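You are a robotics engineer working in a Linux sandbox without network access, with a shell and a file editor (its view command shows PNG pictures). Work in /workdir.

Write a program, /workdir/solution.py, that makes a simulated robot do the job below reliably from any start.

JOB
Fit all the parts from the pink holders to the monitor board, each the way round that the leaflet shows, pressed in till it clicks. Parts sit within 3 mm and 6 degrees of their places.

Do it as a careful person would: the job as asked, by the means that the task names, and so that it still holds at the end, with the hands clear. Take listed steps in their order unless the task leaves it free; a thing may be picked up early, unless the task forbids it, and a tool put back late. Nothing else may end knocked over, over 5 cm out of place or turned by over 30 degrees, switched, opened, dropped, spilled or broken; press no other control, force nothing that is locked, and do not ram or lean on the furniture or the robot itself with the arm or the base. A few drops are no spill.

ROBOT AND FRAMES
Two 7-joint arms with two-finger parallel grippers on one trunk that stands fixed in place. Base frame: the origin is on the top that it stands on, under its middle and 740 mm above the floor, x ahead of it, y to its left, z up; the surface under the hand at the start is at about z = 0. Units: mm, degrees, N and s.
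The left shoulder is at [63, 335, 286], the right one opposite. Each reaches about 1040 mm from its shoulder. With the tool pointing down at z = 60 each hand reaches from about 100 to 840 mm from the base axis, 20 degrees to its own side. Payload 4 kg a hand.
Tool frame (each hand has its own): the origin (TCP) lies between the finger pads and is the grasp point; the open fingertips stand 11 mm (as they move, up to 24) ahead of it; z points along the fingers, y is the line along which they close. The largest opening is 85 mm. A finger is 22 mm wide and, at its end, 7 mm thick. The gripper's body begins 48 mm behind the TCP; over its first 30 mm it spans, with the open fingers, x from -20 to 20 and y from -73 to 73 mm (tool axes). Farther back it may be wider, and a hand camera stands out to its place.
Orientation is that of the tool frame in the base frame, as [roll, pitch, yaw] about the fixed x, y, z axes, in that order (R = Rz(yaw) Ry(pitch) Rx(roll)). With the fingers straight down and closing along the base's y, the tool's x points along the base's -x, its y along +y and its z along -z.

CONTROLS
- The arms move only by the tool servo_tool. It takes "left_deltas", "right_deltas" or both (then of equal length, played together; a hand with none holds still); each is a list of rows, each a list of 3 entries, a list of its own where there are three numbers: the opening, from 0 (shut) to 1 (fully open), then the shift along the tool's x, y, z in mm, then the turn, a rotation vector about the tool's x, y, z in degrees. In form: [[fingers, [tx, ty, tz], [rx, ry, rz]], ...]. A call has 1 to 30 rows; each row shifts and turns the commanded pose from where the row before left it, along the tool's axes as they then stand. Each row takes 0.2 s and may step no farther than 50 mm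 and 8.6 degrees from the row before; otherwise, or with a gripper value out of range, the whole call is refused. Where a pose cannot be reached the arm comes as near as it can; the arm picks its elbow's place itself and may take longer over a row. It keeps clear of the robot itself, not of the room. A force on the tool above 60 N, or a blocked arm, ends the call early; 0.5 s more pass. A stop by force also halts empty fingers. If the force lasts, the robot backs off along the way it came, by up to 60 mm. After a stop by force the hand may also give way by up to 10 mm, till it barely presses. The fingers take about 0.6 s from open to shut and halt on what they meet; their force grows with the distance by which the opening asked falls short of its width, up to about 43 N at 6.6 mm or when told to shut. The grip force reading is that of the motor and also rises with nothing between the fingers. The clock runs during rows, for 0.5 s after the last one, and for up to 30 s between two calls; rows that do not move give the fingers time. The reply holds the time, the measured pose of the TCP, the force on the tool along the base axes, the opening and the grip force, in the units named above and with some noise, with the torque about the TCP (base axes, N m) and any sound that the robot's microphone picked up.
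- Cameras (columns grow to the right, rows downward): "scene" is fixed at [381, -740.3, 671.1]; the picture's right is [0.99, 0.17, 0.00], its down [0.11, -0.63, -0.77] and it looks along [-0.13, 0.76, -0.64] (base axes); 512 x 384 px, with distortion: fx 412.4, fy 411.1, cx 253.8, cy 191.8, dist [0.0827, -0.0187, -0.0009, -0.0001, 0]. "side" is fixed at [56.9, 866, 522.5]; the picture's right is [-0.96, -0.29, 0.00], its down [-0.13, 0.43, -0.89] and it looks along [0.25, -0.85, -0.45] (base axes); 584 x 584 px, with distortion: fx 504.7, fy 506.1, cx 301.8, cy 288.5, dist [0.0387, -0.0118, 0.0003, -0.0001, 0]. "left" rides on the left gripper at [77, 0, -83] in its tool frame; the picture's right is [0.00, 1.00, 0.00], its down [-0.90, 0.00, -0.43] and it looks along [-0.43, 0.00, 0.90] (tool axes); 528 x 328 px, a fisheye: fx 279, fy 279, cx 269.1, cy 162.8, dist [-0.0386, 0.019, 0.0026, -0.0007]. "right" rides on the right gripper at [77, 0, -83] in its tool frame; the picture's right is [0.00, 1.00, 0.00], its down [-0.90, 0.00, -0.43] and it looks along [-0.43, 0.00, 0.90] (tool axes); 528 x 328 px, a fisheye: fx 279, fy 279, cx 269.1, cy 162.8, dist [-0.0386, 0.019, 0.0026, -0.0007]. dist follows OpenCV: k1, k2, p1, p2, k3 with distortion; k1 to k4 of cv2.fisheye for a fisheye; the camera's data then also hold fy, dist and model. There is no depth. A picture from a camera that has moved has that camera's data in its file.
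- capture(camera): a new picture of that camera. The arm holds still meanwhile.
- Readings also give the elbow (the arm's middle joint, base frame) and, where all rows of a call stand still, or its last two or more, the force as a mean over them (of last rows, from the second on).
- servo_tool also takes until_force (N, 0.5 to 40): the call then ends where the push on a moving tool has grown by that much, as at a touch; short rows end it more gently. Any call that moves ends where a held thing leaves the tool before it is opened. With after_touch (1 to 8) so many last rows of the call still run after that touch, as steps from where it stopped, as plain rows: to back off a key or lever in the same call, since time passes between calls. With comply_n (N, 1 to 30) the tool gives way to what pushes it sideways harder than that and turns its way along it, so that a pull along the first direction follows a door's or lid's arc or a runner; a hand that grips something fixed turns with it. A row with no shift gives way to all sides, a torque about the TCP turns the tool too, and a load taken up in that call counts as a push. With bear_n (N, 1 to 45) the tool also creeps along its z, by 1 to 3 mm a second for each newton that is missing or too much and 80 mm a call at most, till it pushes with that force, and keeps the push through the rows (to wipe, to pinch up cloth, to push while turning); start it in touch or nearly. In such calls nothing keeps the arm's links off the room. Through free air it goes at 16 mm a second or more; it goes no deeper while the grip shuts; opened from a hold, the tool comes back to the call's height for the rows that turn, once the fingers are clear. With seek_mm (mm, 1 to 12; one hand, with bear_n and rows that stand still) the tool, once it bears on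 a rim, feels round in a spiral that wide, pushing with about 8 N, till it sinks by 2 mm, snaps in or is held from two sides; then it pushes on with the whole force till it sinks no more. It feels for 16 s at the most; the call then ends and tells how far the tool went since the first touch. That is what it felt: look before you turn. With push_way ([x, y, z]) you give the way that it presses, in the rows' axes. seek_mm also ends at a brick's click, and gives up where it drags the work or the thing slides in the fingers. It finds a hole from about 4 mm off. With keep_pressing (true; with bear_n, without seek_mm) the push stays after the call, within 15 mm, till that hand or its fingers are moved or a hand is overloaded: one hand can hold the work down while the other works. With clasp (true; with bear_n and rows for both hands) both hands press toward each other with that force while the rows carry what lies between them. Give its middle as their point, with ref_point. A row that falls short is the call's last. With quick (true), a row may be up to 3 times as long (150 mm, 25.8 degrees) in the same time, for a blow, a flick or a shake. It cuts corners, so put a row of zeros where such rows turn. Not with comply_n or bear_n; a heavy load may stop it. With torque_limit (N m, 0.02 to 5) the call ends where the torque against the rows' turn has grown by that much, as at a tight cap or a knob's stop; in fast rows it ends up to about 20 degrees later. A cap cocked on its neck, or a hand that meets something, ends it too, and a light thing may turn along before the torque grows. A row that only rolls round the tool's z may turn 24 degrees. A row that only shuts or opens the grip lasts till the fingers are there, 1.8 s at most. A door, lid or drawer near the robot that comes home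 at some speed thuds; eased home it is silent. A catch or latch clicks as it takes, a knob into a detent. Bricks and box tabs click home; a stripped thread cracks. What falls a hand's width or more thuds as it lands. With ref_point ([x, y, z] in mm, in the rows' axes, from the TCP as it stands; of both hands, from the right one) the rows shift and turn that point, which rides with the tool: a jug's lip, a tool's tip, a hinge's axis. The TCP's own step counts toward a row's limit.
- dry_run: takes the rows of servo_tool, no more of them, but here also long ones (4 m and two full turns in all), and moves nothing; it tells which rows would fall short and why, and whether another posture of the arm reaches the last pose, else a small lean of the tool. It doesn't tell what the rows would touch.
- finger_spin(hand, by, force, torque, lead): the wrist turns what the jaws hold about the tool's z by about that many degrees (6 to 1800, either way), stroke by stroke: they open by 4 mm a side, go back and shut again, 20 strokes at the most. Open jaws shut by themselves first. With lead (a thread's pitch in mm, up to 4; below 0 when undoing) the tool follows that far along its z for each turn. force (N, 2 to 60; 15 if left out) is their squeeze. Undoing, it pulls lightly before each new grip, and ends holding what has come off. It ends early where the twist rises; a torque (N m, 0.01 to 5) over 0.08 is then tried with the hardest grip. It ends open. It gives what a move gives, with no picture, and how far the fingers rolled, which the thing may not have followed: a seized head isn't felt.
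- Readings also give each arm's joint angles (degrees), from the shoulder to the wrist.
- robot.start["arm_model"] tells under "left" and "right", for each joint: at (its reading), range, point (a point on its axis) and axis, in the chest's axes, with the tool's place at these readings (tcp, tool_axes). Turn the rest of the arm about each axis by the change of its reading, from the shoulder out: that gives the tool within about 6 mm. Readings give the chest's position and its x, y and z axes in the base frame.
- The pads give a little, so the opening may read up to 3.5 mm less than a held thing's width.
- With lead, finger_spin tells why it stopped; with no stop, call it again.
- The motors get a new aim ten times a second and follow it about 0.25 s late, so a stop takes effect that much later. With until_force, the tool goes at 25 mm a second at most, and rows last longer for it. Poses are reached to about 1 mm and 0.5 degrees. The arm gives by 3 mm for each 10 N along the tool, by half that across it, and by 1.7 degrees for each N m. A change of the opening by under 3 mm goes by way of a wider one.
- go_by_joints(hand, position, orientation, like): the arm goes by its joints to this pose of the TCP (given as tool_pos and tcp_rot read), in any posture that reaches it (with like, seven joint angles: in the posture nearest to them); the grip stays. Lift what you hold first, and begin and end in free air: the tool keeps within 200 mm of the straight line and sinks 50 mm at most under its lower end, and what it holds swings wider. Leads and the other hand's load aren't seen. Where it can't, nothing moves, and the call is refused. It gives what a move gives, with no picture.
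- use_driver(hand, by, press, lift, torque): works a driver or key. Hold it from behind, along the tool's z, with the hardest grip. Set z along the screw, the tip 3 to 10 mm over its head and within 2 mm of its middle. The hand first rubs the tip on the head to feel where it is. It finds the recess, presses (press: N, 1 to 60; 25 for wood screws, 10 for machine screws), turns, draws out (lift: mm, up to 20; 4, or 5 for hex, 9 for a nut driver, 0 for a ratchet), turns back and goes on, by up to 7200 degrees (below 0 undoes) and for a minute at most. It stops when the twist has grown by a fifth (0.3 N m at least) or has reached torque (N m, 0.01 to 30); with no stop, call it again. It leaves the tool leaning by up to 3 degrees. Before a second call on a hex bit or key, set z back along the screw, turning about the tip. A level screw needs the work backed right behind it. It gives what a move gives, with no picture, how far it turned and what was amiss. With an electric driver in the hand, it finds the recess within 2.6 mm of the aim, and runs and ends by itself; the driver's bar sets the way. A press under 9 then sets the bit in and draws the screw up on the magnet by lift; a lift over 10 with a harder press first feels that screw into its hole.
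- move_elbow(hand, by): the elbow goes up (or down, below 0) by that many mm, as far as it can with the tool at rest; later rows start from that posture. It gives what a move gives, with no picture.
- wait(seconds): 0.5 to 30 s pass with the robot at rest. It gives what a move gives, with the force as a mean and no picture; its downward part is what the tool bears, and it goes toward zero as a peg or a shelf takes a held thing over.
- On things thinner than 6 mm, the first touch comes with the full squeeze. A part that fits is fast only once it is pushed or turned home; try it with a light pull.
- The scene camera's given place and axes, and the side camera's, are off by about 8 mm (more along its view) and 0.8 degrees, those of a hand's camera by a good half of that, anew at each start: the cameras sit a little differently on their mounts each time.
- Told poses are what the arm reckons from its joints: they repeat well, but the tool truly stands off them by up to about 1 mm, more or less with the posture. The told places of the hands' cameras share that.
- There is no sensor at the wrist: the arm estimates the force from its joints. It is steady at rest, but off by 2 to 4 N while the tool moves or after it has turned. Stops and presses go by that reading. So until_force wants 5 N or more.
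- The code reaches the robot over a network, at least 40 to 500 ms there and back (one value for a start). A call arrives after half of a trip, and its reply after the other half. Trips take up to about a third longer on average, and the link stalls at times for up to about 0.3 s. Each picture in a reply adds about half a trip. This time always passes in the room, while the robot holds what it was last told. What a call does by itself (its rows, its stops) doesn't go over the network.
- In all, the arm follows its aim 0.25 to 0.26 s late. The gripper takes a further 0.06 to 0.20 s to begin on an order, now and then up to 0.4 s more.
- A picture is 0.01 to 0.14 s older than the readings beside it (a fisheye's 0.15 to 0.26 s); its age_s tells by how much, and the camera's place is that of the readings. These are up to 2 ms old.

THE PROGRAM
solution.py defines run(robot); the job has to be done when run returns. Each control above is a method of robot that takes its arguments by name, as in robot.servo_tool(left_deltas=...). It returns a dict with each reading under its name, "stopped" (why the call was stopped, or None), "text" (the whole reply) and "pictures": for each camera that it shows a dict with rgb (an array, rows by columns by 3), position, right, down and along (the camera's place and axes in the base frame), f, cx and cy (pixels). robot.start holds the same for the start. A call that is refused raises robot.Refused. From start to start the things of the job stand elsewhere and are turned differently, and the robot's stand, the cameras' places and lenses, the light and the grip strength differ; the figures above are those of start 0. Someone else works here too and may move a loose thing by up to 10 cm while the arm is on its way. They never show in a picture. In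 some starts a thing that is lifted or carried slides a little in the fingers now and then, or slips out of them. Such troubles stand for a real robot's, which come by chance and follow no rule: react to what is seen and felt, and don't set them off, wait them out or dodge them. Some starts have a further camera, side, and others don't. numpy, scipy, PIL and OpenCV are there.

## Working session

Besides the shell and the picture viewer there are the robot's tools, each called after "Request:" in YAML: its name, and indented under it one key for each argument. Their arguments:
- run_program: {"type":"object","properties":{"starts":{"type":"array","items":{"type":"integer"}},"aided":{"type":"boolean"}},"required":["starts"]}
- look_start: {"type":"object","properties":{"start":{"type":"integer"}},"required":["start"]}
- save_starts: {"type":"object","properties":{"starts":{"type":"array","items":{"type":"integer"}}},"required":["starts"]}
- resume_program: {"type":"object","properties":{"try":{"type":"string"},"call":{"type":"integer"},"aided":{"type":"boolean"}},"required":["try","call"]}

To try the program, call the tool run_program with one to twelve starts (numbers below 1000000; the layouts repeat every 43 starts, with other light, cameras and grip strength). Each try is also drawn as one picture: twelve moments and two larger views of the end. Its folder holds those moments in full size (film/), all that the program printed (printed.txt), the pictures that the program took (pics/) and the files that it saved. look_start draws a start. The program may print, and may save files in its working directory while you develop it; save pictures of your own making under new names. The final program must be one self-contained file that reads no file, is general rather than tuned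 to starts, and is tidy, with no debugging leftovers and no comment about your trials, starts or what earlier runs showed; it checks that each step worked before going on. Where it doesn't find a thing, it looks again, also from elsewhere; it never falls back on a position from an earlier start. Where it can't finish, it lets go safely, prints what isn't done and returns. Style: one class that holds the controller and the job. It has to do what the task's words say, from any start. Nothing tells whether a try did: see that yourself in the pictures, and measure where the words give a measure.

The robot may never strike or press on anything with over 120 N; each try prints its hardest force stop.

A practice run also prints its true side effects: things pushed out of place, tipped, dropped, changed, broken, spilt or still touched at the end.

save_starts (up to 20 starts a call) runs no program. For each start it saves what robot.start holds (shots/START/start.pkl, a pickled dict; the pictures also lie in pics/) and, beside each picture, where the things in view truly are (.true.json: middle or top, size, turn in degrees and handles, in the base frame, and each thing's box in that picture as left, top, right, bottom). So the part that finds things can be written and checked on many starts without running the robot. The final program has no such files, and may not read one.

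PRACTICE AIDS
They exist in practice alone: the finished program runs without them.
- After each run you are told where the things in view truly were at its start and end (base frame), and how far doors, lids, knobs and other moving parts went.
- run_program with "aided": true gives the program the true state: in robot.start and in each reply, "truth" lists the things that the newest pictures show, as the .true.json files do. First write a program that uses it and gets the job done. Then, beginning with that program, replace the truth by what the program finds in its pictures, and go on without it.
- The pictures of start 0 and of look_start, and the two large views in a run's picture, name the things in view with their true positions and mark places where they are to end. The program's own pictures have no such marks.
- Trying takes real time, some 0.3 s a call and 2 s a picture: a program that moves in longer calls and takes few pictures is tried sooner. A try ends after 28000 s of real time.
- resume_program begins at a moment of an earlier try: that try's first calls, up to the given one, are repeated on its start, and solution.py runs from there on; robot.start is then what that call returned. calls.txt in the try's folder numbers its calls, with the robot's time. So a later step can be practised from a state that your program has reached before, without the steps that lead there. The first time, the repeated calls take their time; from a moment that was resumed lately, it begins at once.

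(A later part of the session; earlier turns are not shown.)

```bash
cd /workdir; cat src/g_job.py
```

```text
# ---------------------------------------------------------------- the controller and the job

# For the left hand; the right one takes their mirror images.
PARKING = 180, 600, 320
SURVEY_POINTS = (230, 400, 260), (440, 390, 305), (380, 230, 240), (220, 170, 240), (330, 40, 240)
BOARD_VIEWS = (-90, 0, 230), (-170, -10, 190), (-20, 20, 200), (-90, 25, 185)
SPOTTING_ORDER = 'display', 'controller', 'clock', 'card', 'buzzer', 'relay', 'green plug', 'orange plug', 'knob', \
    'red fuse', 'yellow fuse'
ATTEMPTS = 12


class BoardAssembly:
    """Moves the arms, keeps a model of the bench, and fits the parts. Whatever goes wrong raises RuntimeError."""

    def __init__(self, robot):
        self.robot, self.readings, self.clicked = robot, robot.start, False
        self.random = np.random.default_rng(0)
        self.openings = dict.fromkeys(SIDES, FULL_OPENING)
        self.parked, self.pressed, self.fitted = set(), set(), set()
        self.mounts, self.table_colours = {}, {}
        self.board = self.bench = self.leaflet = self.held = None
        self.holders, self.loose, self.surveys, self.doubtful = [], [], 0, True
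        self.room = room_among([(model('stand'), np.eye(4)), (model('unseen'), np.eye(4))])

    # ------------------------------------------------------------ moving

    def command(self, control, **arguments):
        """Runs a control, and tells why it stopped early if it did."""
        self.readings = getattr(self.robot, control)(**arguments)
        heard, stopped = self.readings.get('heard', ''), self.readings['stopped']
        if 'snap' in heard or 'pop' in heard:
            self.clicked = heard.rfind('snap') > heard.rfind('pop')
        if self.held and stopped and 'left the tool' in stopped:
            self.lose_part()
        return stopped

    def tool(self, hand):
        turn = Rotation.from_euler('xyz', self.readings[f'{hand}_tcp_rot'], degrees=True)
        return pose(self.readings[f'{hand}_tool_pos'], turn.as_rotvec(degrees=True))

    def joints(self, hand):
        return np.array(self.readings[f'{hand}_joint angles'])

    def bulk(self, hand):
        """Points all over a hand and what it holds, in its tool frame."""
        points = hand_points(round(self.openings[hand]), 12)
        if self.held and self.held.hand == hand:
            return np.vstack([points, apply(inverse(self.held.tool), shell(SHAPES[self.held.kind], 6))])
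        return points

    def servo(self, hand, steps, **options):
        rows = [[self.openings[hand] / FULL_OPENING, list(map(float, shift)), list(map(float, turn))] for shift, turn in steps]
        return self.command('servo_tool', **{f'{hand}_deltas': rows}, **options)

    def stand(self, hand, count, **options):
        return self.servo(hand, [((0, 0, 0), (0, 0, 0))] * count, **options)

    def set_fingers(self, hand, opening):
        if opening != self.openings[hand]:
            self.openings[hand] = opening
            self.stand(hand, 5)

    def glide(self, hand, goal, step=15, **options):
        """Goes straight to a tool pose, and tells whether it stopped on the way."""
        change = inverse(self.tool(hand)) @ goal
        shift, turn = change[:3, 3], rotation_of(change)
        count = min(28, math.ceil(max(np.linalg.norm(shift) / step, np.linalg.norm(turn) / 3, 1)))
        steps = [(shift @ pose(turn=turn * index / count)[:3, :3] / count, turn / count) for index in range(count)]
        return self.servo(hand, steps + [((0, 0, 0), (0, 0, 0))] * (1 if options else 2), **options)

    def feel_to(self, hand, goal, slack):
        """Goes gently to a tool pose; something must not stop it more than the slack short of it."""
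        for _ in range(3):
            before = math.dist(self.tool(hand)[:3, 3], goal[:3, 3])
            self.glide(hand, goal, 5, until_force=7)
            left = math.dist(self.tool(hand)[:3, 3], goal[:3, 3])
            if left < slack:
                return
            if before - left < 1.5:
                break
        self.doubtful = True
        raise RuntimeError('something is in the way')

    def rise(self, hand, *more_points):
        """Draws a hand up till it is free to travel."""
        points, here = np.vstack([self.bulk(hand), *more_points]), self.tool(hand)
        if clearance(self.room.travel, apply(here, points)) < 2:
            above = lifted(here, points, self.room) if self.held else pose_above(here, points, self.room)
            way = above[:3, 3] - here[:3, 3]
            self.glide(hand, pose(way * min(1, 150 / np.linalg.norm(way))) @ here, 10)

    def hop(self, hand, joints, tool, halvings=2):
        """Turns all joints evenly to a posture; where the robot declines, in two halves."""
        angles = Rotation.from_matrix(tool[:3, :3]).as_euler('xyz', degrees=True)
        try:
            if self.command('go_by_joints', hand=hand, position=tool[:3, 3].tolist(), orientation=angles.tolist(),
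                            like=joints.tolist()):
                self.doubtful = True
                raise RuntimeError('the arm was stopped on its way')
        except self.robot.Refused:
            if not halvings:
                raise
            middle = (self.joints(hand) + joints) / 2
            self.hop(hand, middle, arm_at(hand, middle)[0][0], halvings - 1)
            self.hop(hand, joints, tool, halvings - 1)

    def reaches(self, hand, goal, below=None, opening=None):
        """Takes a hand round everything to a tool pose, if it can, in a posture fit to go on to the pose below."""
        below, opening, refused = goal if below is None else below, opening or self.openings[hand], []
        if not len(postures_over(hand, goal, below, self.room)[0]):
            return False
        self.rise(hand, hand_points(round(opening), 12))
        self.set_fingers(hand, opening)
        self.parked.discard(hand)
        for _ in range(4):
            route = plan_route(hand, (self.joints(hand), self.tool(hand)), goal, below, self.bulk(hand), self.room, refused)
            if not route:
                if self.tool(hand)[2, 3] > 200:
                    break
                self.glide(hand, pose((0, 0, 50)) @ self.tool(hand), 10, until_force=10)
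                continue
            try:
                for joints, tool in route:
                    self.hop(hand, joints, tool)
                return True
            except self.robot.Refused:
                if math.dist(self.tool(hand)[:3, 3], goal[:3, 3]) < 50 and angle_between(self.tool(hand), goal) < 20:
                    break
                refused.append(joints)
        return False

    def travel(self, hand, goal, below=None, opening=None):
        if not self.reaches(hand, goal, below, opening):
            raise RuntimeError('the arm finds no way')

    def travel_to_easiest(self, hand, goals):
        def effort(goal):
            joints, costs = clear_postures(hand, goal, self.room)
            return (costs + joint_gap(joints, self.joints(hand)) / 60).min(initial=np.inf)

        if not any(self.reaches(hand, goal) for goal in sorted(goals, key=effort)[:3]):
            raise RuntimeError('the arm finds no way')

    def park(self, hand):
        if hand not in self.parked:
            place = np.multiply(PARKING, (1, SIDES[hand], 1))
            self.travel_to_easiest(hand, [yawed(yaw, place) @ DOWN for yaw in range(0, 360, 45)])
            self.parked.add(hand)

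    def make_way_for(self, hand):
        self.park(OTHER[hand])

    # ------------------------------------------------------------ looking

    def look(self, hand):
        """A view from a hand's camera, with its colours balanced on the table."""
        self.command('wait', seconds=0.5)
        picture = self.robot.capture(camera=hand)['pictures'][hand]
        colour = table_colour(picture['rgb'])
        if colour is not None:
            self.table_colours[hand] = colour
        gain = np.float32(MATERIALS['table'][0]) / np.float32(self.table_colours.get(hand, MATERIALS['table'][0]))
        rgb = np.minimum(picture['rgb'] * gain, 255 * gain.min())
        turn = Rotation.from_matrix(np.transpose([picture[axis] for axis in ('right', 'down', 'along')]))
        return SimpleNamespace(
            pose=pose(picture['position'], turn.as_rotvec(degrees=True)) @ self.mounts.get(hand, np.eye(4)),
            rgb=rgb, smooth=np.sqrt(cv2.GaussianBlur(rgb, (0, 0), 0.5) + 8), dist=picture['dist'],
            focal=np.array([picture['f'], picture['fy']]), centre=np.array([picture['cx'], picture['cy']]),
            fingers=(body(finger_solids(self.readings[f'{hand}_opening'])), self.tool(hand)))

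    def look_from(self, hand, tools):
        """Views from those of the tool poses that the hand can reach."""
        self.make_way_for(hand)
        views, opening = [], self.openings[hand] if self.held else FULL_OPENING
        for tool in tools:
            tool = lifted(tool, np.vstack([self.bulk(hand), hand_points(round(opening), 12)]), self.room)
            if self.reaches(hand, tool, opening=opening):
                views.append(self.look(hand))
        return views

    def board_views(self, hand):
        return self.look_from(hand, [facing(self.board[:3, 3] + (0, 0, 15), yaw * SIDES[hand], pitch, distance)
                                     for yaw, pitch, distance in BOARD_VIEWS])

    def things(self, without=None):
        """All that is known to be on the bench, as (shape, pose)."""
        return [(model('stand'), np.eye(4)), (model('bench'), self.board), (model('leaflet'), self.leaflet),
                (model('board'), self.board), *self.holders, *self.fitted_things(),
                *((model(part.kind), part.place) for part in self.loose if part is not without)]

    def seat(self, step):
        return self.board @ pose(STEPS[step][1])

    def fitted_things(self, without=None):
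        return [(model(KINDS[step]), self.seat(step)) for step in self.fitted if step != without]

    def unfitted(self):
        return [step for step in range(len(STEPS)) if step not in self.fitted]

    def ground(self):
        return height_map([(model('board'), self.board), *self.holders])

    def refit_board(self, views, reaches, things=()):
        """Updates the board's pose, and gives it as these views show it; None if they don't."""
        seen, share = fit_edges(views, model('board'), self.board, (5, 5, 1, 0.3, 0.3, 3), reaches,
                                [*self.fitted_things(), *things], 2.5)
        if share < 0.3:
            return None
        self.board = yawed(math.degrees(math.atan2(seen[1, 0], seen[0, 0])), seen[:3, 3] * (1, 1, 0))
        return seen

    def survey(self):
        """Looks over the whole bench, each time from other places, and finds all that is on it."""
        by_hand, swing = {}, min(self.surveys, 1)
        self.surveys += 1
        for hand, side in SIDES.items():
            by_hand[hand] = self.look_from(hand, [
                yawed(-90 * side + swing * self.random.uniform(-35, 35),
                      np.add((x, y * side + 30, z), swing * self.random.uniform(-30, 30, 3))) @ DOWN
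                for x, y, z in SURVEY_POINTS])
        views = by_hand['left'] + by_hand['right']
        self.find_fixtures(views)
        for hand in reversed(SIDES):
            if hand not in self.mounts:
                self.calibrate(hand, by_hand[hand])
        self.find_fixtures(views)
        if self.refit_board(best_views(views, self.board[:3, 3], [], 4), (9, 7, 5, 3, 2, 1.5)) is None:
            raise RuntimeError('the board does not show clearly')
        self.loose, self.holders = [], []
        self.holders = find_holders(views, self.things())
        ground = self.ground()
        for step in sorted(self.unfitted(), key=lambda step: SPOTTING_ORDER.index(KINDS[step])):
            part = (spot_part(views, KINDS[step], self.bench, ground, self.things())
                    or find_in_socket(views, KINDS[step], self.seat(step), self.things()))
            if part:
                self.loose.append(part)
        self.room, self.doubtful = room_among(self.things()), False

    def find_fixtures(self, views):
        bare, board = mosaic(views, bench_grid(2.5), set(), [])[TABLE], find_board(views)
        leaflet = None if board is None else find_leaflet(views, bare, board)
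        if leaflet is None:
            raise RuntimeError('the board or the leaflet is not in sight')
        self.board, self.leaflet, self.bench = board, leaflet, find_bench(bare)
        self.room = room_among(self.things())

    def calibrate(self, hand, views):
        mount, board, count = calibrate(views + self.board_views(hand), self.board)
        if count < 3:
            raise RuntimeError(f'the {hand} camera cannot be calibrated')
        self.mounts[hand], self.board = mount, board

    def inspect(self, part, step=None):
        """Looks at a part closely from three sides, and corrects its pose and its neighbours'."""
        near, turn = apply(part.place, model(part.kind).centre), self.random.uniform(0, 30)
        self.room = room_among(self.things())
        plans = {hand: plan_views(hand, self.joints(hand), near, self.room, self.things(part), turn) for hand in SIDES}
        hand = min(SIDES, key=lambda hand: plans[hand][1] + (hand in self.parked))
        views = self.look_from(hand, plans[hand][0])
        doubtful, self.doubtful = self.doubtful, True
        if not views:
            raise RuntimeError('it cannot be looked at')
        for index, (shape, place) in enumerate(self.holders):
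            if (np.abs(apply(inverse(place), near)[:2]) < (120, 170)).all():
                place, share = fit_edges(views, shape, place, LEVEL, (4, 3, 2, 1.5), self.things(), 3)
                if share < 0.25:
                    raise RuntimeError('a holder has moved')
                self.holders[index] = shape, place
        if (np.abs(apply(inverse(self.board), near)[:2]) < (160, 120)).all() and self.refit_board(views, (4, 3, 2, 1.5)) is None:
            raise RuntimeError('the board has moved')
        seen, others = None, self.things(part)
        if step is not None and sits(part, self.seat(step), 10):
            seen = find_in_socket(views, part.kind, self.seat(step), others)
        if not seen:
            seen = (fit_part(views, part.kind, near, self.ground(), others) if part.quality else
                    spot_part(views, part.kind, self.bench, self.ground(), others))
            if not seen or seen.quality < 0.65 or seen.edges < 0.4:
                raise RuntimeError('it is not where it was')
        part.place, part.quality = seen.place, seen.quality
        for other in self.loose:
            if other is not part and math.dist(other.place[:3, 3], part.place[:3, 3]) < 90:
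                seen = track(views, other.kind, other.place, (1.5, 1.5, 1, 3, 3, 3), self.things(other))
                other.place = seen.place if seen.edges > 0.4 else other.place
        self.doubtful = doubtful

    def see_held_part(self, view):
< truncated lines 289-319 >
...nd == 'buzzer')
        grip = target and plan_grip(kind, source, target, tolls)
        if grip:
            return grip, True
        spots = free_spots(self.bench, room_among(self.things()), part.place[:3, 3], 3)
        return plan_detour(kind, source, target, tolls, resting_places(kind, spots), room), False

    def pick_up(self, part, grip):
        hand, below = grip.hand, grip.source @ grip.tool
        self.make_way_for(hand)
        self.travel(hand, pose_above(below, hand_points(round(grip.opening), 12), self.room), below, grip.opening)
        seen = track([self.look(hand)], part.kind, grip.source, (2, 2, 0.01, 0.01, 0.01, 0.01 if part.kind in ROUND else 1),
                     self.things(part))
        if seen.edges < 0.3 or math.dist(seen.place[:3, 3], grip.source[:3, 3]) > 5:
            self.doubtful = True
            raise RuntimeError('it has moved')
        below = seen.place @ grip.tool
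        self.feel_to(hand, pose(way_out(below) * 30) @ below, 3)
        self.feel_to(hand, below, 2)
        if np.ptp(apply(seen.place, hull(part.kind))[:, 2]) < 8:
            self.glide(hand, pose((0, 0, -5)) @ below, 0.7, until_force=5)
            if lowest(part.kind, seen.place) > 2.5:
                self.glide(hand, pose((0, 0, 1.2)) @ self.tool(hand))
        self.set_fingers(hand, carrying(grip.width))
        if not -2 < self.readings[f'{hand}_opening'] - grip.width < 3:
            self.set_fingers(hand, grip.opening)
            raise RuntimeError('the fingers missed it')
        grip.tool, self.held = inverse(seen.place) @ self.tool(hand), grip
        self.loose.remove(part)
        self.room = room_among(self.things())
        self.rise(hand)
        self.check_hold()

    def check_hold(self):
        hand = self.held.hand
        if self.readings[f'{hand}_opening'] < self.openings[hand] + 1.2 and self.readings[f'{hand}_opening'] < self.held.width - 2.5:
            self.lose_part()

    def lose_part(self):
        """Notes that the held part lies somewhere under the hand."""
        self.loose.insert(0, SimpleNamespace(kind=self.held.kind, place=self.place_below(), quality=0))
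        self.held = None
        raise RuntimeError('it slipped out of the fingers')

    def placing(self, place):
        """The cost of putting the held part at a place, and how far the fingers may open there."""
        tool = pose((0, 0, 1.5)) @ place @ self.held.tool
        if np.isinf(leaning_cost(tool, 70, 40)):
            return np.inf, 0
        leeway = np.linspace(0, 1, 3).repeat([1, 14, 14])[:, None] * np.vstack([(0, 0, 0), sphere(14), sphere(14)])
        costs, openings = hold_costs(tool, self.held.width, 2 * leeway, self.room)
        costs = costs[list(SIDES).index(self.held.hand)] + 3 * np.linalg.norm(leeway, axis=1)
        return costs.min() + leaning_cost(tool, 70, 40), openings[costs.argmin()]

    def carry_over(self, places):
        """Carries the held part to over the best of some places, and gives that place's index."""
        costs = [self.placing(place)[0] + math.dist(place[:3, 3], self.held_place()[:3, 3]) / 200 for place in places]
        if np.isinf(min(costs)):
            raise RuntimeError('the hand has no room to put it there')
        hand, below = self.held.hand, places[np.argmin(costs)] @ self.held.tool
        self.travel(hand, lifted(below, self.bulk(hand), self.room), below)
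        self.check_hold()
        return int(np.argmin(costs))

    def let_go(self, opening):
        hand, self.held = self.held.hand, None
        self.set_fingers(hand, opening)
        self.room = room_among(self.things())
        self.rise(hand)

    def held_place(self):
        return self.tool(self.held.hand) @ inverse(self.held.tool)

    def place_below(self):
        """The pose that the held part would have if it were lowered straight onto what is under it."""
        place = self.held_place()
        return pose((0, 0, height_at(self.room.heights, place[:3, 3]) - lowest(self.held.kind, place))) @ place

    def lower(self, place):
        """Lowers the held part till it touches at a place, and lets go."""
        held, opening = self.held, self.placing(place)[1] or opening_for(self.held.width, 6)
        self.glide(held.hand, pose((0, 0, 8)) @ place @ held.tool, 5, until_force=7)
        self.glide(held.hand, pose((0, 0, -1)) @ place @ held.tool, 1, until_force=5)
        self.loose.insert(0, SimpleNamespace(kind=held.kind, place=self.held_place(), quality=0))
        self.let_go(opening)

    def put_down(self, places):
        self.lower(places[self.carry_over(places)])

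    def put_aside(self):
        """Gets rid of the held part gently, on the bare bench or where it came from."""
        held = self.held
        self.rise(held.hand)
        self.make_way_for(held.hand)
        places = resting_places(held.kind, free_spots(self.bench, self.room, self.tool(held.hand)[:3, 3], 2))
        places = [place for place in places if np.isfinite(self.placing(place)[0])]
        self.put_down(places or [held.source])

    def aim(self, seat):
        """From a new picture, the tool pose at which the held part would sit in its seat."""
        held, view = self.held, self.look(self.held.hand)
        self.check_hold()
        self.see_held_part(view)
        board = self.refit_board([view], (6, 4, 2.5, 1.5), [(model(held.kind), self.held_place())])
        if board is None:
            self.doubtful = True
            raise RuntimeError('the board has moved')
        return pose(apply(board, seat[:3, 3]) - apply(self.board, seat[:3, 3])) @ self.board @ seat @ held.tool

    def bear_down(self, hand, force, count=8, **options):
        self.stand(hand, count, bear_n=force, push_way=(-self.tool(hand)[2, :3]).tolist(), **options)

    def note_click(self, step):
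        self.pressed = self.pressed | {step} if self.clicked else self.pressed - {step}

    def press(self, seated, depth):
        """Feels the held part into its socket and presses ever harder till it clicks, then fully home."""
        hand, self.clicked = self.held.hand, False
        self.glide(hand, pose((0, 0, -1.5)) @ seated, 1, until_force=6)
        for force, seeking in ((9, False), (11, True), (14, False), (18, False), (22, False)):
            *astray, sunk = seated[:3, 3] - self.tool(hand)[:3, 3] + (0, 0, depth)
            if self.clicked or sunk > depth + 3 or force > 11 and (sunk < 1.2 or math.hypot(*astray) > 4.5):
                break
            if not seeking:
                self.bear_down(hand, force)
            elif sunk < 2.5:
                self.bear_down(hand, force, 3, seek_mm=3)
        if self.clicked and self.tool(hand)[2, 3] > seated[2, 3] + 0.5:
            self.bear_down(hand, 11)

    def touch(self, hand, tool, above):
        """Brings the shut fingertips down, from so far above, to where a tool pose has them on something."""
        self.make_way_for(hand)
        self.travel(hand, lifted(tool, hand_points(1, 12), self.room), tool, 1)
        self.feel_to(hand, pose((0, 0, above)) @ tool, 3)
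        self.glide(hand, pose((0, 0, -2.5)) @ tool, 1, until_force=5)

    def drag(self, part):
        """Draws a part into the open under the shut fingertips, and tells whether there was a way to."""
        room, points = room_among(self.things(part)), apply(part.place, shell(SHAPES[part.kind], 2))
        top = points[points[:, 2] > points[:, 2].max() - 1].mean(0)
        for way in ways_to_drag(part, self.bench, room, self.random)[:8]:
            plan = plan_touch(top, way, (0, 20, -20, 40, -40), room)
            if plan:
                hand, tool = plan
                self.touch(hand, tool, 8)
                self.servo(hand, [(way @ tool[:3, :3] / 15, (0, 0, 0))] * 15, bear_n=5, push_way=(-tool[2, :3]).tolist())
                part.place, part.quality = pose(way) @ part.place, 0
                self.room = room_among(self.things())
                self.rise(hand)
                return True
        return False

    def settle(self, part, step):
        """Presses with the shut fingers on a part that stands in its socket, and tells whether it then sits well."""
        top = apply(self.seat(step), (0, 0, 100 - cast(model(part.kind), (0, 0, 100), DOWN[None, :3, 2])[0][0]))
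        plan = plan_touch(top, np.zeros(3), (0,), room_among(self.things(part)))
        if plan:
            (hand, seated), self.clicked = plan, step in self.pressed
            self.touch(hand, seated, 12)
            for force in (10, 16, 22, 28):
                self.bear_down(hand, force)
                height = self.tool(hand)[2, 3] - seated[2, 3]
                if height < (1.5 if self.clicked else -1.5):
                    break
            self.rise(hand)
            self.note_click(step)
            if height < -4:
                self.doubtful = True
                raise RuntimeError('its socket is empty')
            self.inspect(part, step)
        return step in self.pressed and sits(part, self.seat(step))

    def verify(self, views, steps, slack):
        """Counts the parts of these steps as loose again unless they have clicked and show in their seats."""
        if not views or self.refit_board(views, (6, 4, 2.5, 1.5)) is None:
            self.doubtful = True
            raise RuntimeError('the board does not show where it was')
        for step in steps:
            seat = self.seat(step)
            seen = find_in_socket(views, KINDS[step], seat, [(model('board'), self.board), *self.fitted_things(step)])
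            if step not in self.pressed or not seen or not sits(seen, seat, slack):
                self.fitted.remove(step)
                self.loose.insert(0, SimpleNamespace(kind=KINDS[step], place=seen.place if seen else seat, quality=1))

    def insert(self, step):
        """Takes the held part to its seat and presses it in; one that goes in only halfway is left standing there."""
        held, seat = self.held, pose(STEPS[step][1])
        hand, depth = held.hand, 37 - seat[2, 3] if held.kind == 'knob' else PIN_LENGTH
        seats = equivalent(seat, 2 if held.kind == 'buzzer' else symmetry(held.kind))
        for _ in range(3):
            if held.kind == 'buzzer':
                self.find_pins()
            seat = seats[self.carry_over(self.board @ seats)]
            seated = self.aim(seat)
            cost, opening = self.placing(self.board @ seat)
            if np.isinf(cost):
                raise RuntimeError('it has slid too far between the fingers')
            self.feel_to(hand, pose((0, 0, depth + 5)) @ seated, 3)
            self.set_fingers(hand, max(0, held.width - 10))
            seated = self.aim(seat)
            self.glide(hand, pose((0, 0, depth + 2.5)) @ seated)
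            self.press(seated, depth)
            if self.clicked:
                self.fitted.add(step)
                self.let_go(opening)
                self.note_click(step)
                self.verify([self.look(hand)], [step], 5)
                return
            self.see_held_part(self.look(hand))
            part = SimpleNamespace(kind=held.kind, place=self.held_place(), quality=1)
            if held.kind != 'buzzer' and sits(part, self.board @ seat, depth - 1.5):
                self.loose.insert(0, part)
                self.let_go(opening)
                raise RuntimeError('it is in its socket but has not clicked')
            self.rise(hand)
            self.set_fingers(hand, carrying(held.width))
        raise RuntimeError('it does not go in')

    # ------------------------------------------------------------ the job

    def move_neighbour(self, part):
        """Takes away a loose part that leaves the fingers no room."""
        near = [other for other in self.loose if other is not part and math.dist(other.place[:3, 3], part.place[:3, 3]) < 100]
        if not near:
            raise RuntimeError('the fingers cannot get at it')
        other = near[self.random.integers(len(near))]
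        self.inspect(other)
        grip = self.choose_grip(other, None, np.zeros((len(SIDES), len(grips(other.kind)))))[0]
        if not grip:
            raise RuntimeError('the fingers cannot get at it or its neighbour')
        self.pick_up(other, grip)
        self.put_down([grip.target])

    def attempt(self, step, tolls):
        """One go at fitting a part or, where no grip allows that, at making it possible."""
        kind = KINDS[step]
        if self.held:
            self.put_aside()
        if self.doubtful or all(part.kind != kind for part in self.loose):
            self.survey()
        parts = [part for part in self.loose if part.kind == kind]
        if not parts:
            raise RuntimeError('it is not in sight')
        part = min(parts, key=lambda part: math.dist(part.place[:3, 3], self.seat(step)[:3, 3]) > 10)
        self.inspect(part, step)
        if sits(part, self.seat(step), 8) and self.settle(part, step):
            self.loose.remove(part)
            self.fitted.add(step)
            return
        self.pressed.discard(step)
        grip, direct = self.choose_grip(part, self.seat(step), tolls)
        if not grip:
            if not self.drag(part):
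                self.move_neighbour(part)
            return
        tolls[grip.key] += 0.7
        self.pick_up(part, grip)
        if direct:
            self.insert(step)
        else:
            self.put_down([grip.target])

    def review(self):
        if self.doubtful:
            self.survey()
        self.verify(self.board_views(min(SIDES, key=lambda hand: hand in self.parked)), sorted(self.fitted), 2.7)

    def succeeds(self, what, action, *arguments):
        """Tells whether an action ran to its end, and reports why if it did not."""
        try:
            action(*arguments)
        except Exception as trouble:
            print(f'{what}: {trouble}')
            return False
        return True

    def fit(self, step):
        """Tries till a step's part is in its seat, and tells whether it is."""
        kind = KINDS[step]
        tolls = np.zeros((len(SIDES), len(grips(kind))))
        for _ in range(ATTEMPTS):
            if step not in self.fitted:
                self.succeeds(kind, self.attempt, step, tolls)
        return step in self.fitted

    def clear_hands(self):
        if self.held:
            self.succeeds('putting a part aside', self.put_aside)
        if self.held:
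            self.succeeds('setting a part down', self.lower, self.place_below())
        for hand in SIDES:
            self.succeeds(f'parking the {hand} hand', self.park, hand)

    def run(self):
        for _ in range(3):
            if not all(self.fit(step) for step in range(len(STEPS))):
                break
            if self.succeeds('last look', self.review) and not self.unfitted():
                break
        self.clear_hands()
        missing = ', '.join(KINDS[step] for step in self.unfitted())
        print(f'Not fitted: {missing}.' if missing else 'All parts are fitted.')


def run(robot):
    BoardAssembly(robot).run()
```

```bash
cd /workdir; sed -n 286,322p src/g_job.py; cat src/f_plan.py
```

```text
        self.doubtful = doubtful

    def see_held_part(self, view):
        """Corrects the grip by where the view shows the part between the fingers."""
        held, tool = self.held, self.tool(self.held.hand)
        seen = track([view], held.kind, tool @ inverse(held.tool), (1.5, 0.5, 0.8, 1, 5, 0.01 if held.kind in ROUND else 1),
                     self.things(), tool[:3, :3])
        if seen.edges < 0.25:
            raise RuntimeError('it does not show clearly between the fingers')
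        held.tool = inverse(seen.place) @ tool

    def find_pins(self):
        """Turns the buzzer's underside toward the other hand's camera, which tells how its pins stand."""
        held, side, other = self.held, SIDES[self.held.hand], OTHER[self.held.hand]
        place = pose((self.board[0, 3] + 50, 30 * side, 110), (-90 * side, 0, 0))
        self.travel_to_easiest(held.hand, [lifted(spun @ held.tool, self.bulk(held.hand), self.room)
                                           for spun in equivalent(place, 12)])
        self.check_hold()
        views = []
        for aside in (8, -8, 16, -16, 24, -24):
            if len(views) < 2 and self.reaches(other, facing(self.held_place()[:3, 3], (90 + aside) * side, -52, 155)):
                views.append(self.look(other))
        self.park(other)
        if not views:
            raise RuntimeError('its pins cannot be looked at')
        held.tool = yawed(-pin_spin(views, self.held_place())) @ held.tool

    # ------------------------------------------------------------ handling

    def choose_grip(self, part, seat, tolls):
        """A grip that takes the part to its seat, else one that takes it to a better place; and which it is."""
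        kind, room = part.kind, room_among(self.things(part))
        source = site(kind, part.place, room, 63, 60)
        target = None if seat is None else site(kind, seat, room, 46, 30, kind == 'buzzer')
        grip = target and plan_grip(kind, source, target, tolls)
        if grip:
            return grip, True


# ---------------------------------------------------------------- routes

TRAVEL_FLOOR = 62
ARM_GIRTH = 52 * np.array([(1, 0, 0), (-1, 0, 0), (0, 1, 0), (0, -1, 0), (0, 0, -1)])
# From roomy to tight: margin beside the fingers, opening beyond the part's width, and the cost of so little room.
FITS = (3, 14, 0), (2, 8, 0.25), (1, 4, 1.2)


def room_among(things):
    """Height maps of the things: as they are, for gripping beside them, and for travelling over them."""
    heights = height_map(things)
    return SimpleNamespace(heights=heights, nearby=ndimage.maximum_filter(heights, 81),
                           gripping=[widened(heights, margin) for margin, _, _ in FITS],
                           travel=np.maximum(widened(heights, 6) + 6, TRAVEL_FLOOR))


def arm_is_clear(arm, room):
    return clearance(room.travel, (arm[:, :, None] + ARM_GIRTH).reshape(len(arm), -1, 3)) > 0


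def clear_postures(hand, tool, room):
    joints, costs = postures(hand, tool)
    clear = arm_is_clear(arm_at(hand, joints)[1], room) if len(joints) else []
    return joints[clear], costs[clear]


def lifted(tool, points, room):
    """The tool's pose raised till its points are free to travel."""
    return pose((0, 0, max(0, 5 - clearance(room.travel, apply(tool, points))))) @ tool


def joint_gap(first, second):
    return np.abs(first - second).max(-1)


def postures_over(hand, above, below, room):
    """The postures at the upper pose from which the hand can go straight to the lower one, with their costs."""
    (joints, costs), (lower, lower_costs) = clear_postures(hand, above, room), clear_postures(hand, below, room)
    onward = np.where(joint_gap(joints[:, None], lower) < 30, lower_costs, np.inf).min(1, initial=np.inf)
    costs = np.maximum(costs, onward)
    order = np.argsort(costs)[:np.isfinite(costs).sum()]
    return joints[order], costs[order]


def hop_is_clear(hand, first, second, points, room):
    """Whether the arm may go from one (joints, tool pose) to another with all joints turning evenly."""
    tools, arm = arm_at(hand, np.linspace(first[0], second[0], int(joint_gap(first[0], second[0]) / 1.5) + 3))
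    path = tools[:, :3, 3]
    path += np.linspace(first[1][:3, 3] - path[0], 0, len(path))
    if path[:, 2].min() < path[[0, -1], 2].min() - 35:
        return False
    if np.linalg.norm(path - np.linspace(path[0], path[-1], len(path)), axis=1).max() > 175:
        return False
    clear = arm_is_clear(arm, room)
    return clear[clear[:10].argmax():].all() and clearance(room.travel, apply(tools[1:], points)).min() > 0


def plan_route(hand, start, goal, below, points, room, refused):
    """The (joints, tool pose) stops on a short, low and clear way from the start to the goal pose, or None."""
    ends, end_costs = postures_over(hand, goal, below, room)
    chosen = []
    for index, joints in enumerate(ends):
        if len(chosen) < 6 and all(joint_gap(joints, ends[other]) > 30 for other in chosen):
            chosen.append(index)
    if not chosen:
        return None
    ends = ends[chosen]
    stops, tolls = [start] + [(joints, goal) for joints in ends], [0, *(60 * end_costs[chosen])]
    wanted = [(start[0], start[1])] + [(joints, goal) for joints in ends[:3]]
    for end, share in itertools.product(ends[:3], (0.25, 0.5, 0.75)):
        joints = start[0] + share * (end - start[0])
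        wanted.append((joints, lifted(arm_at(hand, joints)[0][0], points, room)))
    wanted += [(like, yawed(yaw, (x, y * SIDES[hand], 130)) @ DOWN) for like in (start[0], ends[0])
               for x, y in ((300, 130), (330, 400)) for yaw in range(0, 360, 90)]
    for like, swing in itertools.product((start[0], ends[0]), (15, 40)):
        straight = np.array([swing, 12, 0, 130, like[4], math.copysign(12, like[5]), like[6]])
        wanted.append((straight, arm_at(hand, straight)[0][0]))
    for (like, tool), rise in itertools.product(wanted, (15, 70, 180)):
        tool = pose((0, 0, rise)) @ tool
        joints, costs = clear_postures(hand, tool, room)
        if len(joints) and tool[2, 3] < 520:
            stops.append((joints[(joint_gap(joints, like) + 10 * costs).argmin()], tool))
            tolls.append(30 + max(0, tool[2, 3] - max(start[1][2, 3], goal[2, 3])))
    joints = np.array([stop[0] for stop in stops])
    still_to_go = (joint_gap(joints[:, None], ends) + tolls[1:len(ends) + 1]).min(1)
    still_to_go[1:len(ends) + 1] = 0
    queue, reached = [(0, 0, [0])], set()
    while queue:
        _, cost, route = heapq.heappop(queue)
        last = route[-1]
        if last in reached or len(route) == 2 and any(joint_gap(joints[last], other) < 8 for other in refused):
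            continue
        if last and not hop_is_clear(hand, stops[route[-2]], stops[last], points, room):
            continue
        if 1 <= last <= len(ends):
            return [stops[index] for index in route[1:]]
        reached.add(last)
        for index, total in enumerate(cost + joint_gap(joints, joints[last]) + tolls):
            if index not in reached:
                heapq.heappush(queue, (total + still_to_go[index], total, route + [index]))
    return None


def plan_views(hand, joints, point, room, things, turn):
    """Three tool poses from which a hand's camera sees a point from different sides, and their cost."""
    options, outward = [], unit((point - shoulder(hand)) * (1, 1, 0))
    for yaw, aside, lean in itertools.product(range(0, 360, 30), (-80, -40, 0, 40, 80), (0, 22)):
        tool = pose(turn=lean * np.cross((0, 0, 1), outward)) @ yawed(yaw + turn) @ DOWN
        sight = tool[:3, :3] @ yawed(aside)[:3, :3] @ (-0.5, 0, 0.866)
        tool[:3, 3] = point - 195 * sight - tool[:3, :3] @ CAMERA
        rise = lifted(tool, hand_points(FULL_OPENING, 12), room)[2, 3] - tool[2, 3]
        tool[2, 3] += rise
        eye = apply(tool, CAMERA)
        hidden = any(cast(shape, apply(inverse(place), eye), unit(point - eye)[None] @ place[:3, :3])[0][0]
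                     < math.dist(point, eye) - 25 for shape, place in things)
        reachable, costs = clear_postures(hand, tool, room) if rise < 50 and not hidden else ([], [])
        if len(reachable):
            cost = 0.3 * costs[0] + rise / 30 + lean / 40 + (abs(sight[2] + 0.84) / 0.12) ** 2
            options.append((tool, reachable[0], cost, unit(sight * (1, 1, 0))))
    if len(options) < 3:
        return [], np.inf
    tools, stances, costs, sides = (np.array(column) for column in zip(*options))
    chosen, total = [], 0
    for _ in range(3):
        costs_now = costs + joint_gap(stances, joints) / 120
        index = costs_now.argmin()
        chosen.append(tools[index])
        total, joints = total + costs_now[index], stances[index]
        costs = costs + 3 * np.maximum(0, sides @ sides[index]) ** 2 + 0.3 * (1 + sides @ sides[index])
    return chosen, total


# ---------------------------------------------------------------- grips

def symmetry(kind):
    return 24 if kind in ROUND else 2 if kind in EITHER_WAY else 1


@lru_cache(None)
def grips(kind):
    """The ways to hold a part, grouped by how the tool is turned in the part's frame.

    A group's shifts lead, in the tool's axes, from the part's centre to the TCP. A grip costs little where
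    the pads touch a wide patch, well inside their edges and over the part's axis.
    """
    shape, groups = model(kind), []
    points, step = shell(shape.solids, 1) - shape.centre, 1 if min(shape.size) < 6 else 1.5
    sideways = [(yawed(heading), 0) for heading in range(0, 360 // symmetry(kind), 90)]
    endways = [(pose(turn=(roll, 0, 0)), 1) for roll in (90, -90) if kind not in FLAT + ('buzzer',)]
    for (frame, toll), lean in itertools.product(sideways + endways, np.arange(-180, 180, 7.5)):
        tool = pose(shape.centre) @ frame @ pose(turn=(0, lean, 0)) @ DOWN
        local = points @ tool[:3, :3]
        width = 2 * local[:, 1].max()
        face = min((local[side * local[:, 1] > width / 2 - 0.25] for side in (1, -1)), key=len) * (1, 0, 1)
        face = face[np.linspace(0, len(face) - 1, min(len(face), 157)).astype(int)]
        reach, first = min(np.abs(face[:, 0]).max() + 9, 22), face[:, 2].min() - tip(width)
        shifts = np.array(list(itertools.product(spaced(-reach, reach, 1.3 * step), [0], first + np.arange(1, 28, step))))
        pad = face - shifts[:, None]
        inside = np.minimum(11 - np.abs(pad[..., 0]), tip(width) - pad[..., 2])
        weight = np.clip(inside / 1.5, 1e-9, 1)
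        weight /= weight.sum(1, keepdims=True)
        middle = weight @ face
        spread = np.sqrt(np.maximum(0, weight @ (face ** 2).sum(1) - (middle ** 2).sum(1)))
        lever = np.linalg.norm((middle @ tool[:3, :3].T)[:, :2], axis=1)
        costs = (0.04 * np.maximum(0, 8 - inside.max(1)) ** 2 + 3 / (spread + 0.5) + 1.5 * (lever / (spread + 1)) ** 2
                 + 0.3 * ((middle - shifts)[:, 0] / 11) ** 2 + width / 80 + toll)
        keep = (inside.max(1) > 1.2) & (costs < 5 + toll) & (local[:, 2].min() - shifts[:, 2] > tip(width) - 48)
        if keep.any():
            groups.append(SimpleNamespace(tool=tool, lean=lean, width=width, shifts=shifts[keep], costs=costs[keep]))
    return groups


def way_out(tool):
    """The direction nearest to straight up in which the open fingers slide off a part."""
    return unit((0, 0, 1) - tool[2, 1] * tool[:3, 1])


def opening_for(width, extra):
    return min(FULL_OPENING, math.ceil(width + extra))


def carrying(width):
    """The opening to ask for that holds a part without flinging it out."""
    return max(width - 3.5, 4.6) if width > 6 else 0


def finger_room(tool, width, shifts, room):
    """For each shift of a tool pose, the cost of the room round the hand and the opening that fits there."""
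    costs, openings, offsets = np.full(len(shifts), np.inf), np.zeros(len(shifts)), shifts @ tool[:3, :3].T
    steps = (0,) if abs(tool[2, 1]) < 0.1 else (0, 10, 25)

    def gaps(points, heights, chosen):
        points = np.vstack([apply(tool, points) + step * way_out(tool) for step in steps])
        points = points[points[:, 2] + offsets[:, 2].min() < height_at(room.nearby, points) + 3]
        return clearance(heights, points + offsets[chosen, None])

    shut = gaps(pad_points(width), room.gripping[-1], slice(None))
    for (_, extra, toll), heights in zip(FITS, room.gripping):
        chosen, opening = np.flatnonzero(np.isinf(costs) & (shut > 0.7)), opening_for(width, extra)
        if len(chosen):
            gap = np.minimum(shut[chosen], gaps(hand_points(opening, 4), heights, chosen))
            costs[chosen] = np.where(gap > 0.7, toll + 0.1 * np.maximum(0, 2.5 - gap) ** 2, np.inf)
            openings[chosen] = opening
    return costs, openings


def pose_above(tool, points, room):
    """The pose from which the fingers come down on a part, and to which they go back."""
    above = tool
    for _ in range(3):
        above = pose(way_out(tool) * (lifted(above, points, room)[2, 3] - above[2, 3]) / way_out(tool)[2]) @ above
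    return above


def hold_costs(tool, width, shifts, room):
    """By hand and shift, what it costs to come down to a tool pose and to go up again; and the openings."""
    tight, openings = finger_room(tool, width, shifts, room)
    awkward = np.full(len(SIDES), np.inf)
    if np.isfinite(tight).any():
        below = tool @ pose(np.median(shifts[tight < tight.min() + 1], 0))
        above = pose((0, 0, 20)) @ pose_above(below, hand_points(opening_for(width, 14), 12), room)
        if above[2, 3] - below[2, 3] < 150:
            awkward = [postures_over(hand, above, below, room)[1].min(initial=np.inf) for hand in SIDES]
    return tight + 0.3 * np.array(awkward)[:, None], openings


def equivalent(place, count):
    return np.array([place @ yawed(angle) for angle in range(0, 360, 360 // count)])


def sits(part, seat, height=3):
    """Whether a part stands in its socket the right way round, no higher than so much above its seat."""
    askew = min(angle_between(part.place, place) for place in equivalent(seat, 90 if part.kind in ROUND else symmetry(part.kind)))
    offset = apply(part.place, model(part.kind).centre) - apply(seat, model(part.kind).centre)
    return askew < 3 + height and np.linalg.norm(offset[:2]) < 0.5 + height / 2 and abs(offset[2]) < height


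def leaning_cost(tools, steepest, dislike):
    """The cost of a tool's tilt, and of the slant of the line along which its fingers close."""
    tilt, slant = np.degrees([np.arccos(np.clip(-tools[..., 2, 2], -1, 1)), np.arcsin(np.minimum(1, np.abs(tools[..., 2, 1])))])
    return np.where((tilt < steepest) & (slant < 35), (tilt / dislike) ** 2 + (slant / 20) ** 2, np.inf)


def site(kind, place, room, steepest, dislike, unknown_spin=False):
    """What it costs to hold a part at a place with the tool tilted by no more than the steepest angle.

    The costs of a group of grips, by equivalent pose of the part, hand and shift, are worked out on demand.
    With an unknown spin, the place has to suit the part however its pins turn out to stand.
    """
    groups, places = grips(kind), equivalent(place, symmetry(kind))
    tools = places @ np.array([group.tool for group in groups])[:, None]
    leaning = leaning_cost(tools, steepest, dislike)

    @lru_cache(None)
    def costs(index):
        group = groups[index]
        total = np.full((len(places), len(SIDES), len(group.shifts)), np.inf)
        openings = np.zeros((len(places), len(group.shifts)))
        for variant in np.flatnonzero(np.isfinite(leaning[index])):
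            total[variant], openings[variant] = hold_costs(tools[index, variant], group.width, group.shifts, room)
        if unknown_spin:
            total = np.minimum(*np.split(total, 2)).max(0)
        return total + leaning[index, :, None, None], openings

    return SimpleNamespace(places=places, least=leaning.min(1), costs=costs)


def plan_grip(kind, source, target, tolls, limit=14):
    """The best grip that suits two sites, or None. The tolls are further costs by hand and group."""
    groups, best = grips(kind), None
    bounds = source.least + target.least + tolls.min(0) + [group.costs.min() for group in groups]
    for index in np.argsort(bounds):
        if bounds[index] + 0.3 > limit:
            break
        group, (taking, openings) = groups[index], source.costs(index)
        if np.isinf(taking).all():
            continue
        giving = target.costs(index)[0]
        total = taking.min(0) + giving.min(0) + group.costs + tolls[:, index, None]
        if total.min() < limit:
            limit, (side, shift) = total.min(), np.unravel_index(total.argmin(), total.shape)
            first, second = taking[:, side, shift].argmin(), giving[:, side, shift].argmin()
            best = SimpleNamespace(
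                kind=kind, cost=limit, hand=list(SIDES)[side], key=(side, index), width=group.width,
                tool=group.tool @ pose(group.shifts[shift]), opening=openings[first, shift],
                source=source.places[first], target=target.places[second])
    return best


def free_spots(bench, room, near, count):
    """Places on the bare bench with room all round, the roomiest and nearest first."""
    grid = bench_grid(2.5)
    space = 2.5 * ndimage.distance_transform_edt(np.pad(bench & (height_at(room.heights, grid) == 0), 1))[1:-1, 1:-1]
    score = np.minimum(space, 70) - 0.04 * np.linalg.norm(grid - near, axis=2) - 0.2 * np.maximum(0, 200 - grid[..., 0])
    spots = []
    for _ in range(count):
        spots.append(grid.reshape(-1, 3)[score.argmax()])
        score[np.linalg.norm(grid - spots[-1], axis=2) < 110] = -1e3
    return spots


def resting_places(kind, spots):
    """Poses in which a part could be put down at these spots, the upright ones first.

    A flat part may also be let go on its edge, leaning so that it tips onto its pins.
    """
    turns = resting_turns(kind)[::2]
    turns = turns[(turns[:, 2, 2] > -0.2) & ((turns[:, 2, 2] < 0.99) | (kind not in TOP_HEAVY))]
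    turns = distinct(kind, turns, turns[:, 2, 2], 60)
    if kind in FLAT:
        leaning = turns_with([(x, y, 0.27) for x, y in ((1, 0), (-1, 0), (0, 1), (0, -1))])
        turns = np.vstack([turns[turns[:, 2, 2] > 0.6], leaning[::2]])
    places = np.array([pose(spot - turn[:3, :3] @ model(kind).centre) @ turn for turn in turns for spot in spots])
    places[:, 2, 3] -= lowest(kind, places)
    return places


def plan_detour(kind, source, seat, tolls, places, room):
    """A grip that moves a part to one of the places: if it can be, to one from which a grip reaches the seat."""
    best, least, found = None, np.inf, 0
    for place in places:
        rest = site(kind, place, room, 63, 50)
        first = plan_grip(kind, source, rest, tolls)
        if first:
            second = plan_grip(kind, rest, seat, 0 * tolls) if seat else first
            total = first.cost + 1.5 * (second.cost if second else 50)
            best, least = (first, total) if total < least else (best, least)
            found += second is not None
        if found == 6:
            break
    return best


def plan_touch(point, way, leans, room):
    """The hand and the tool pose at which the shut fingertips best bear on a point and can go a way on; or None."""
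    best, least = None, np.inf
    for yaw, lean in itertools.product(range(0, 360, 30), leans):
        turn = yawed(yaw) @ pose(turn=(0, lean, 0)) @ DOWN
        tool = pose(point) @ turn @ pose((11 * np.sign(round(turn[2, 0], 3)), 0, -tip(1)))
        costs = np.max([hold_costs(pose(share * way + (0, 0, 1)) @ tool, 0, np.zeros((1, 3)), room)[0][:, 0]
                        for share in (0, 0.5, 1)], 0) + leaning_cost(tool, 70, 40)
        if costs.min() < least:
            best, least = (list(SIDES)[costs.argmin()], tool), costs.min()
    return best


def ways_to_drag(part, bench, room, random):
    """The level shifts along which a part can slide, those that lead to most room first."""
    points = apply(part.place, shell(SHAPES[part.kind], 3))
    ways = np.array([apply(yawed(yaw), (length, 0, 0)) for yaw in range(0, 360, 20) for length in (20, 45)])
    around = points.mean(0) + ways[:, None] + sphere(600) * 90
    cells = np.clip((around[..., :2] - bench_grid(2.5)[0, 0, :2]) / 2.5, 0, np.subtract(bench.shape, 1)).astype(int)
    hindrance = np.sqrt(np.minimum(height_at(room.heights, around), 100)) + 10 * ~bench[cells[..., 0], cells[..., 1]]
    crowding = (hindrance / (10 + 90 * np.linalg.norm(sphere(600)[:, :2], axis=1)) ** 2).sum(1)
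    return [way for way in ways[np.argsort(crowding * random.uniform(1, 1.1, len(ways)))]
            if clearance(room.heights, points + np.linspace(0.3, 1, 8)[:, None, None] * way).min() > -1.5]
```

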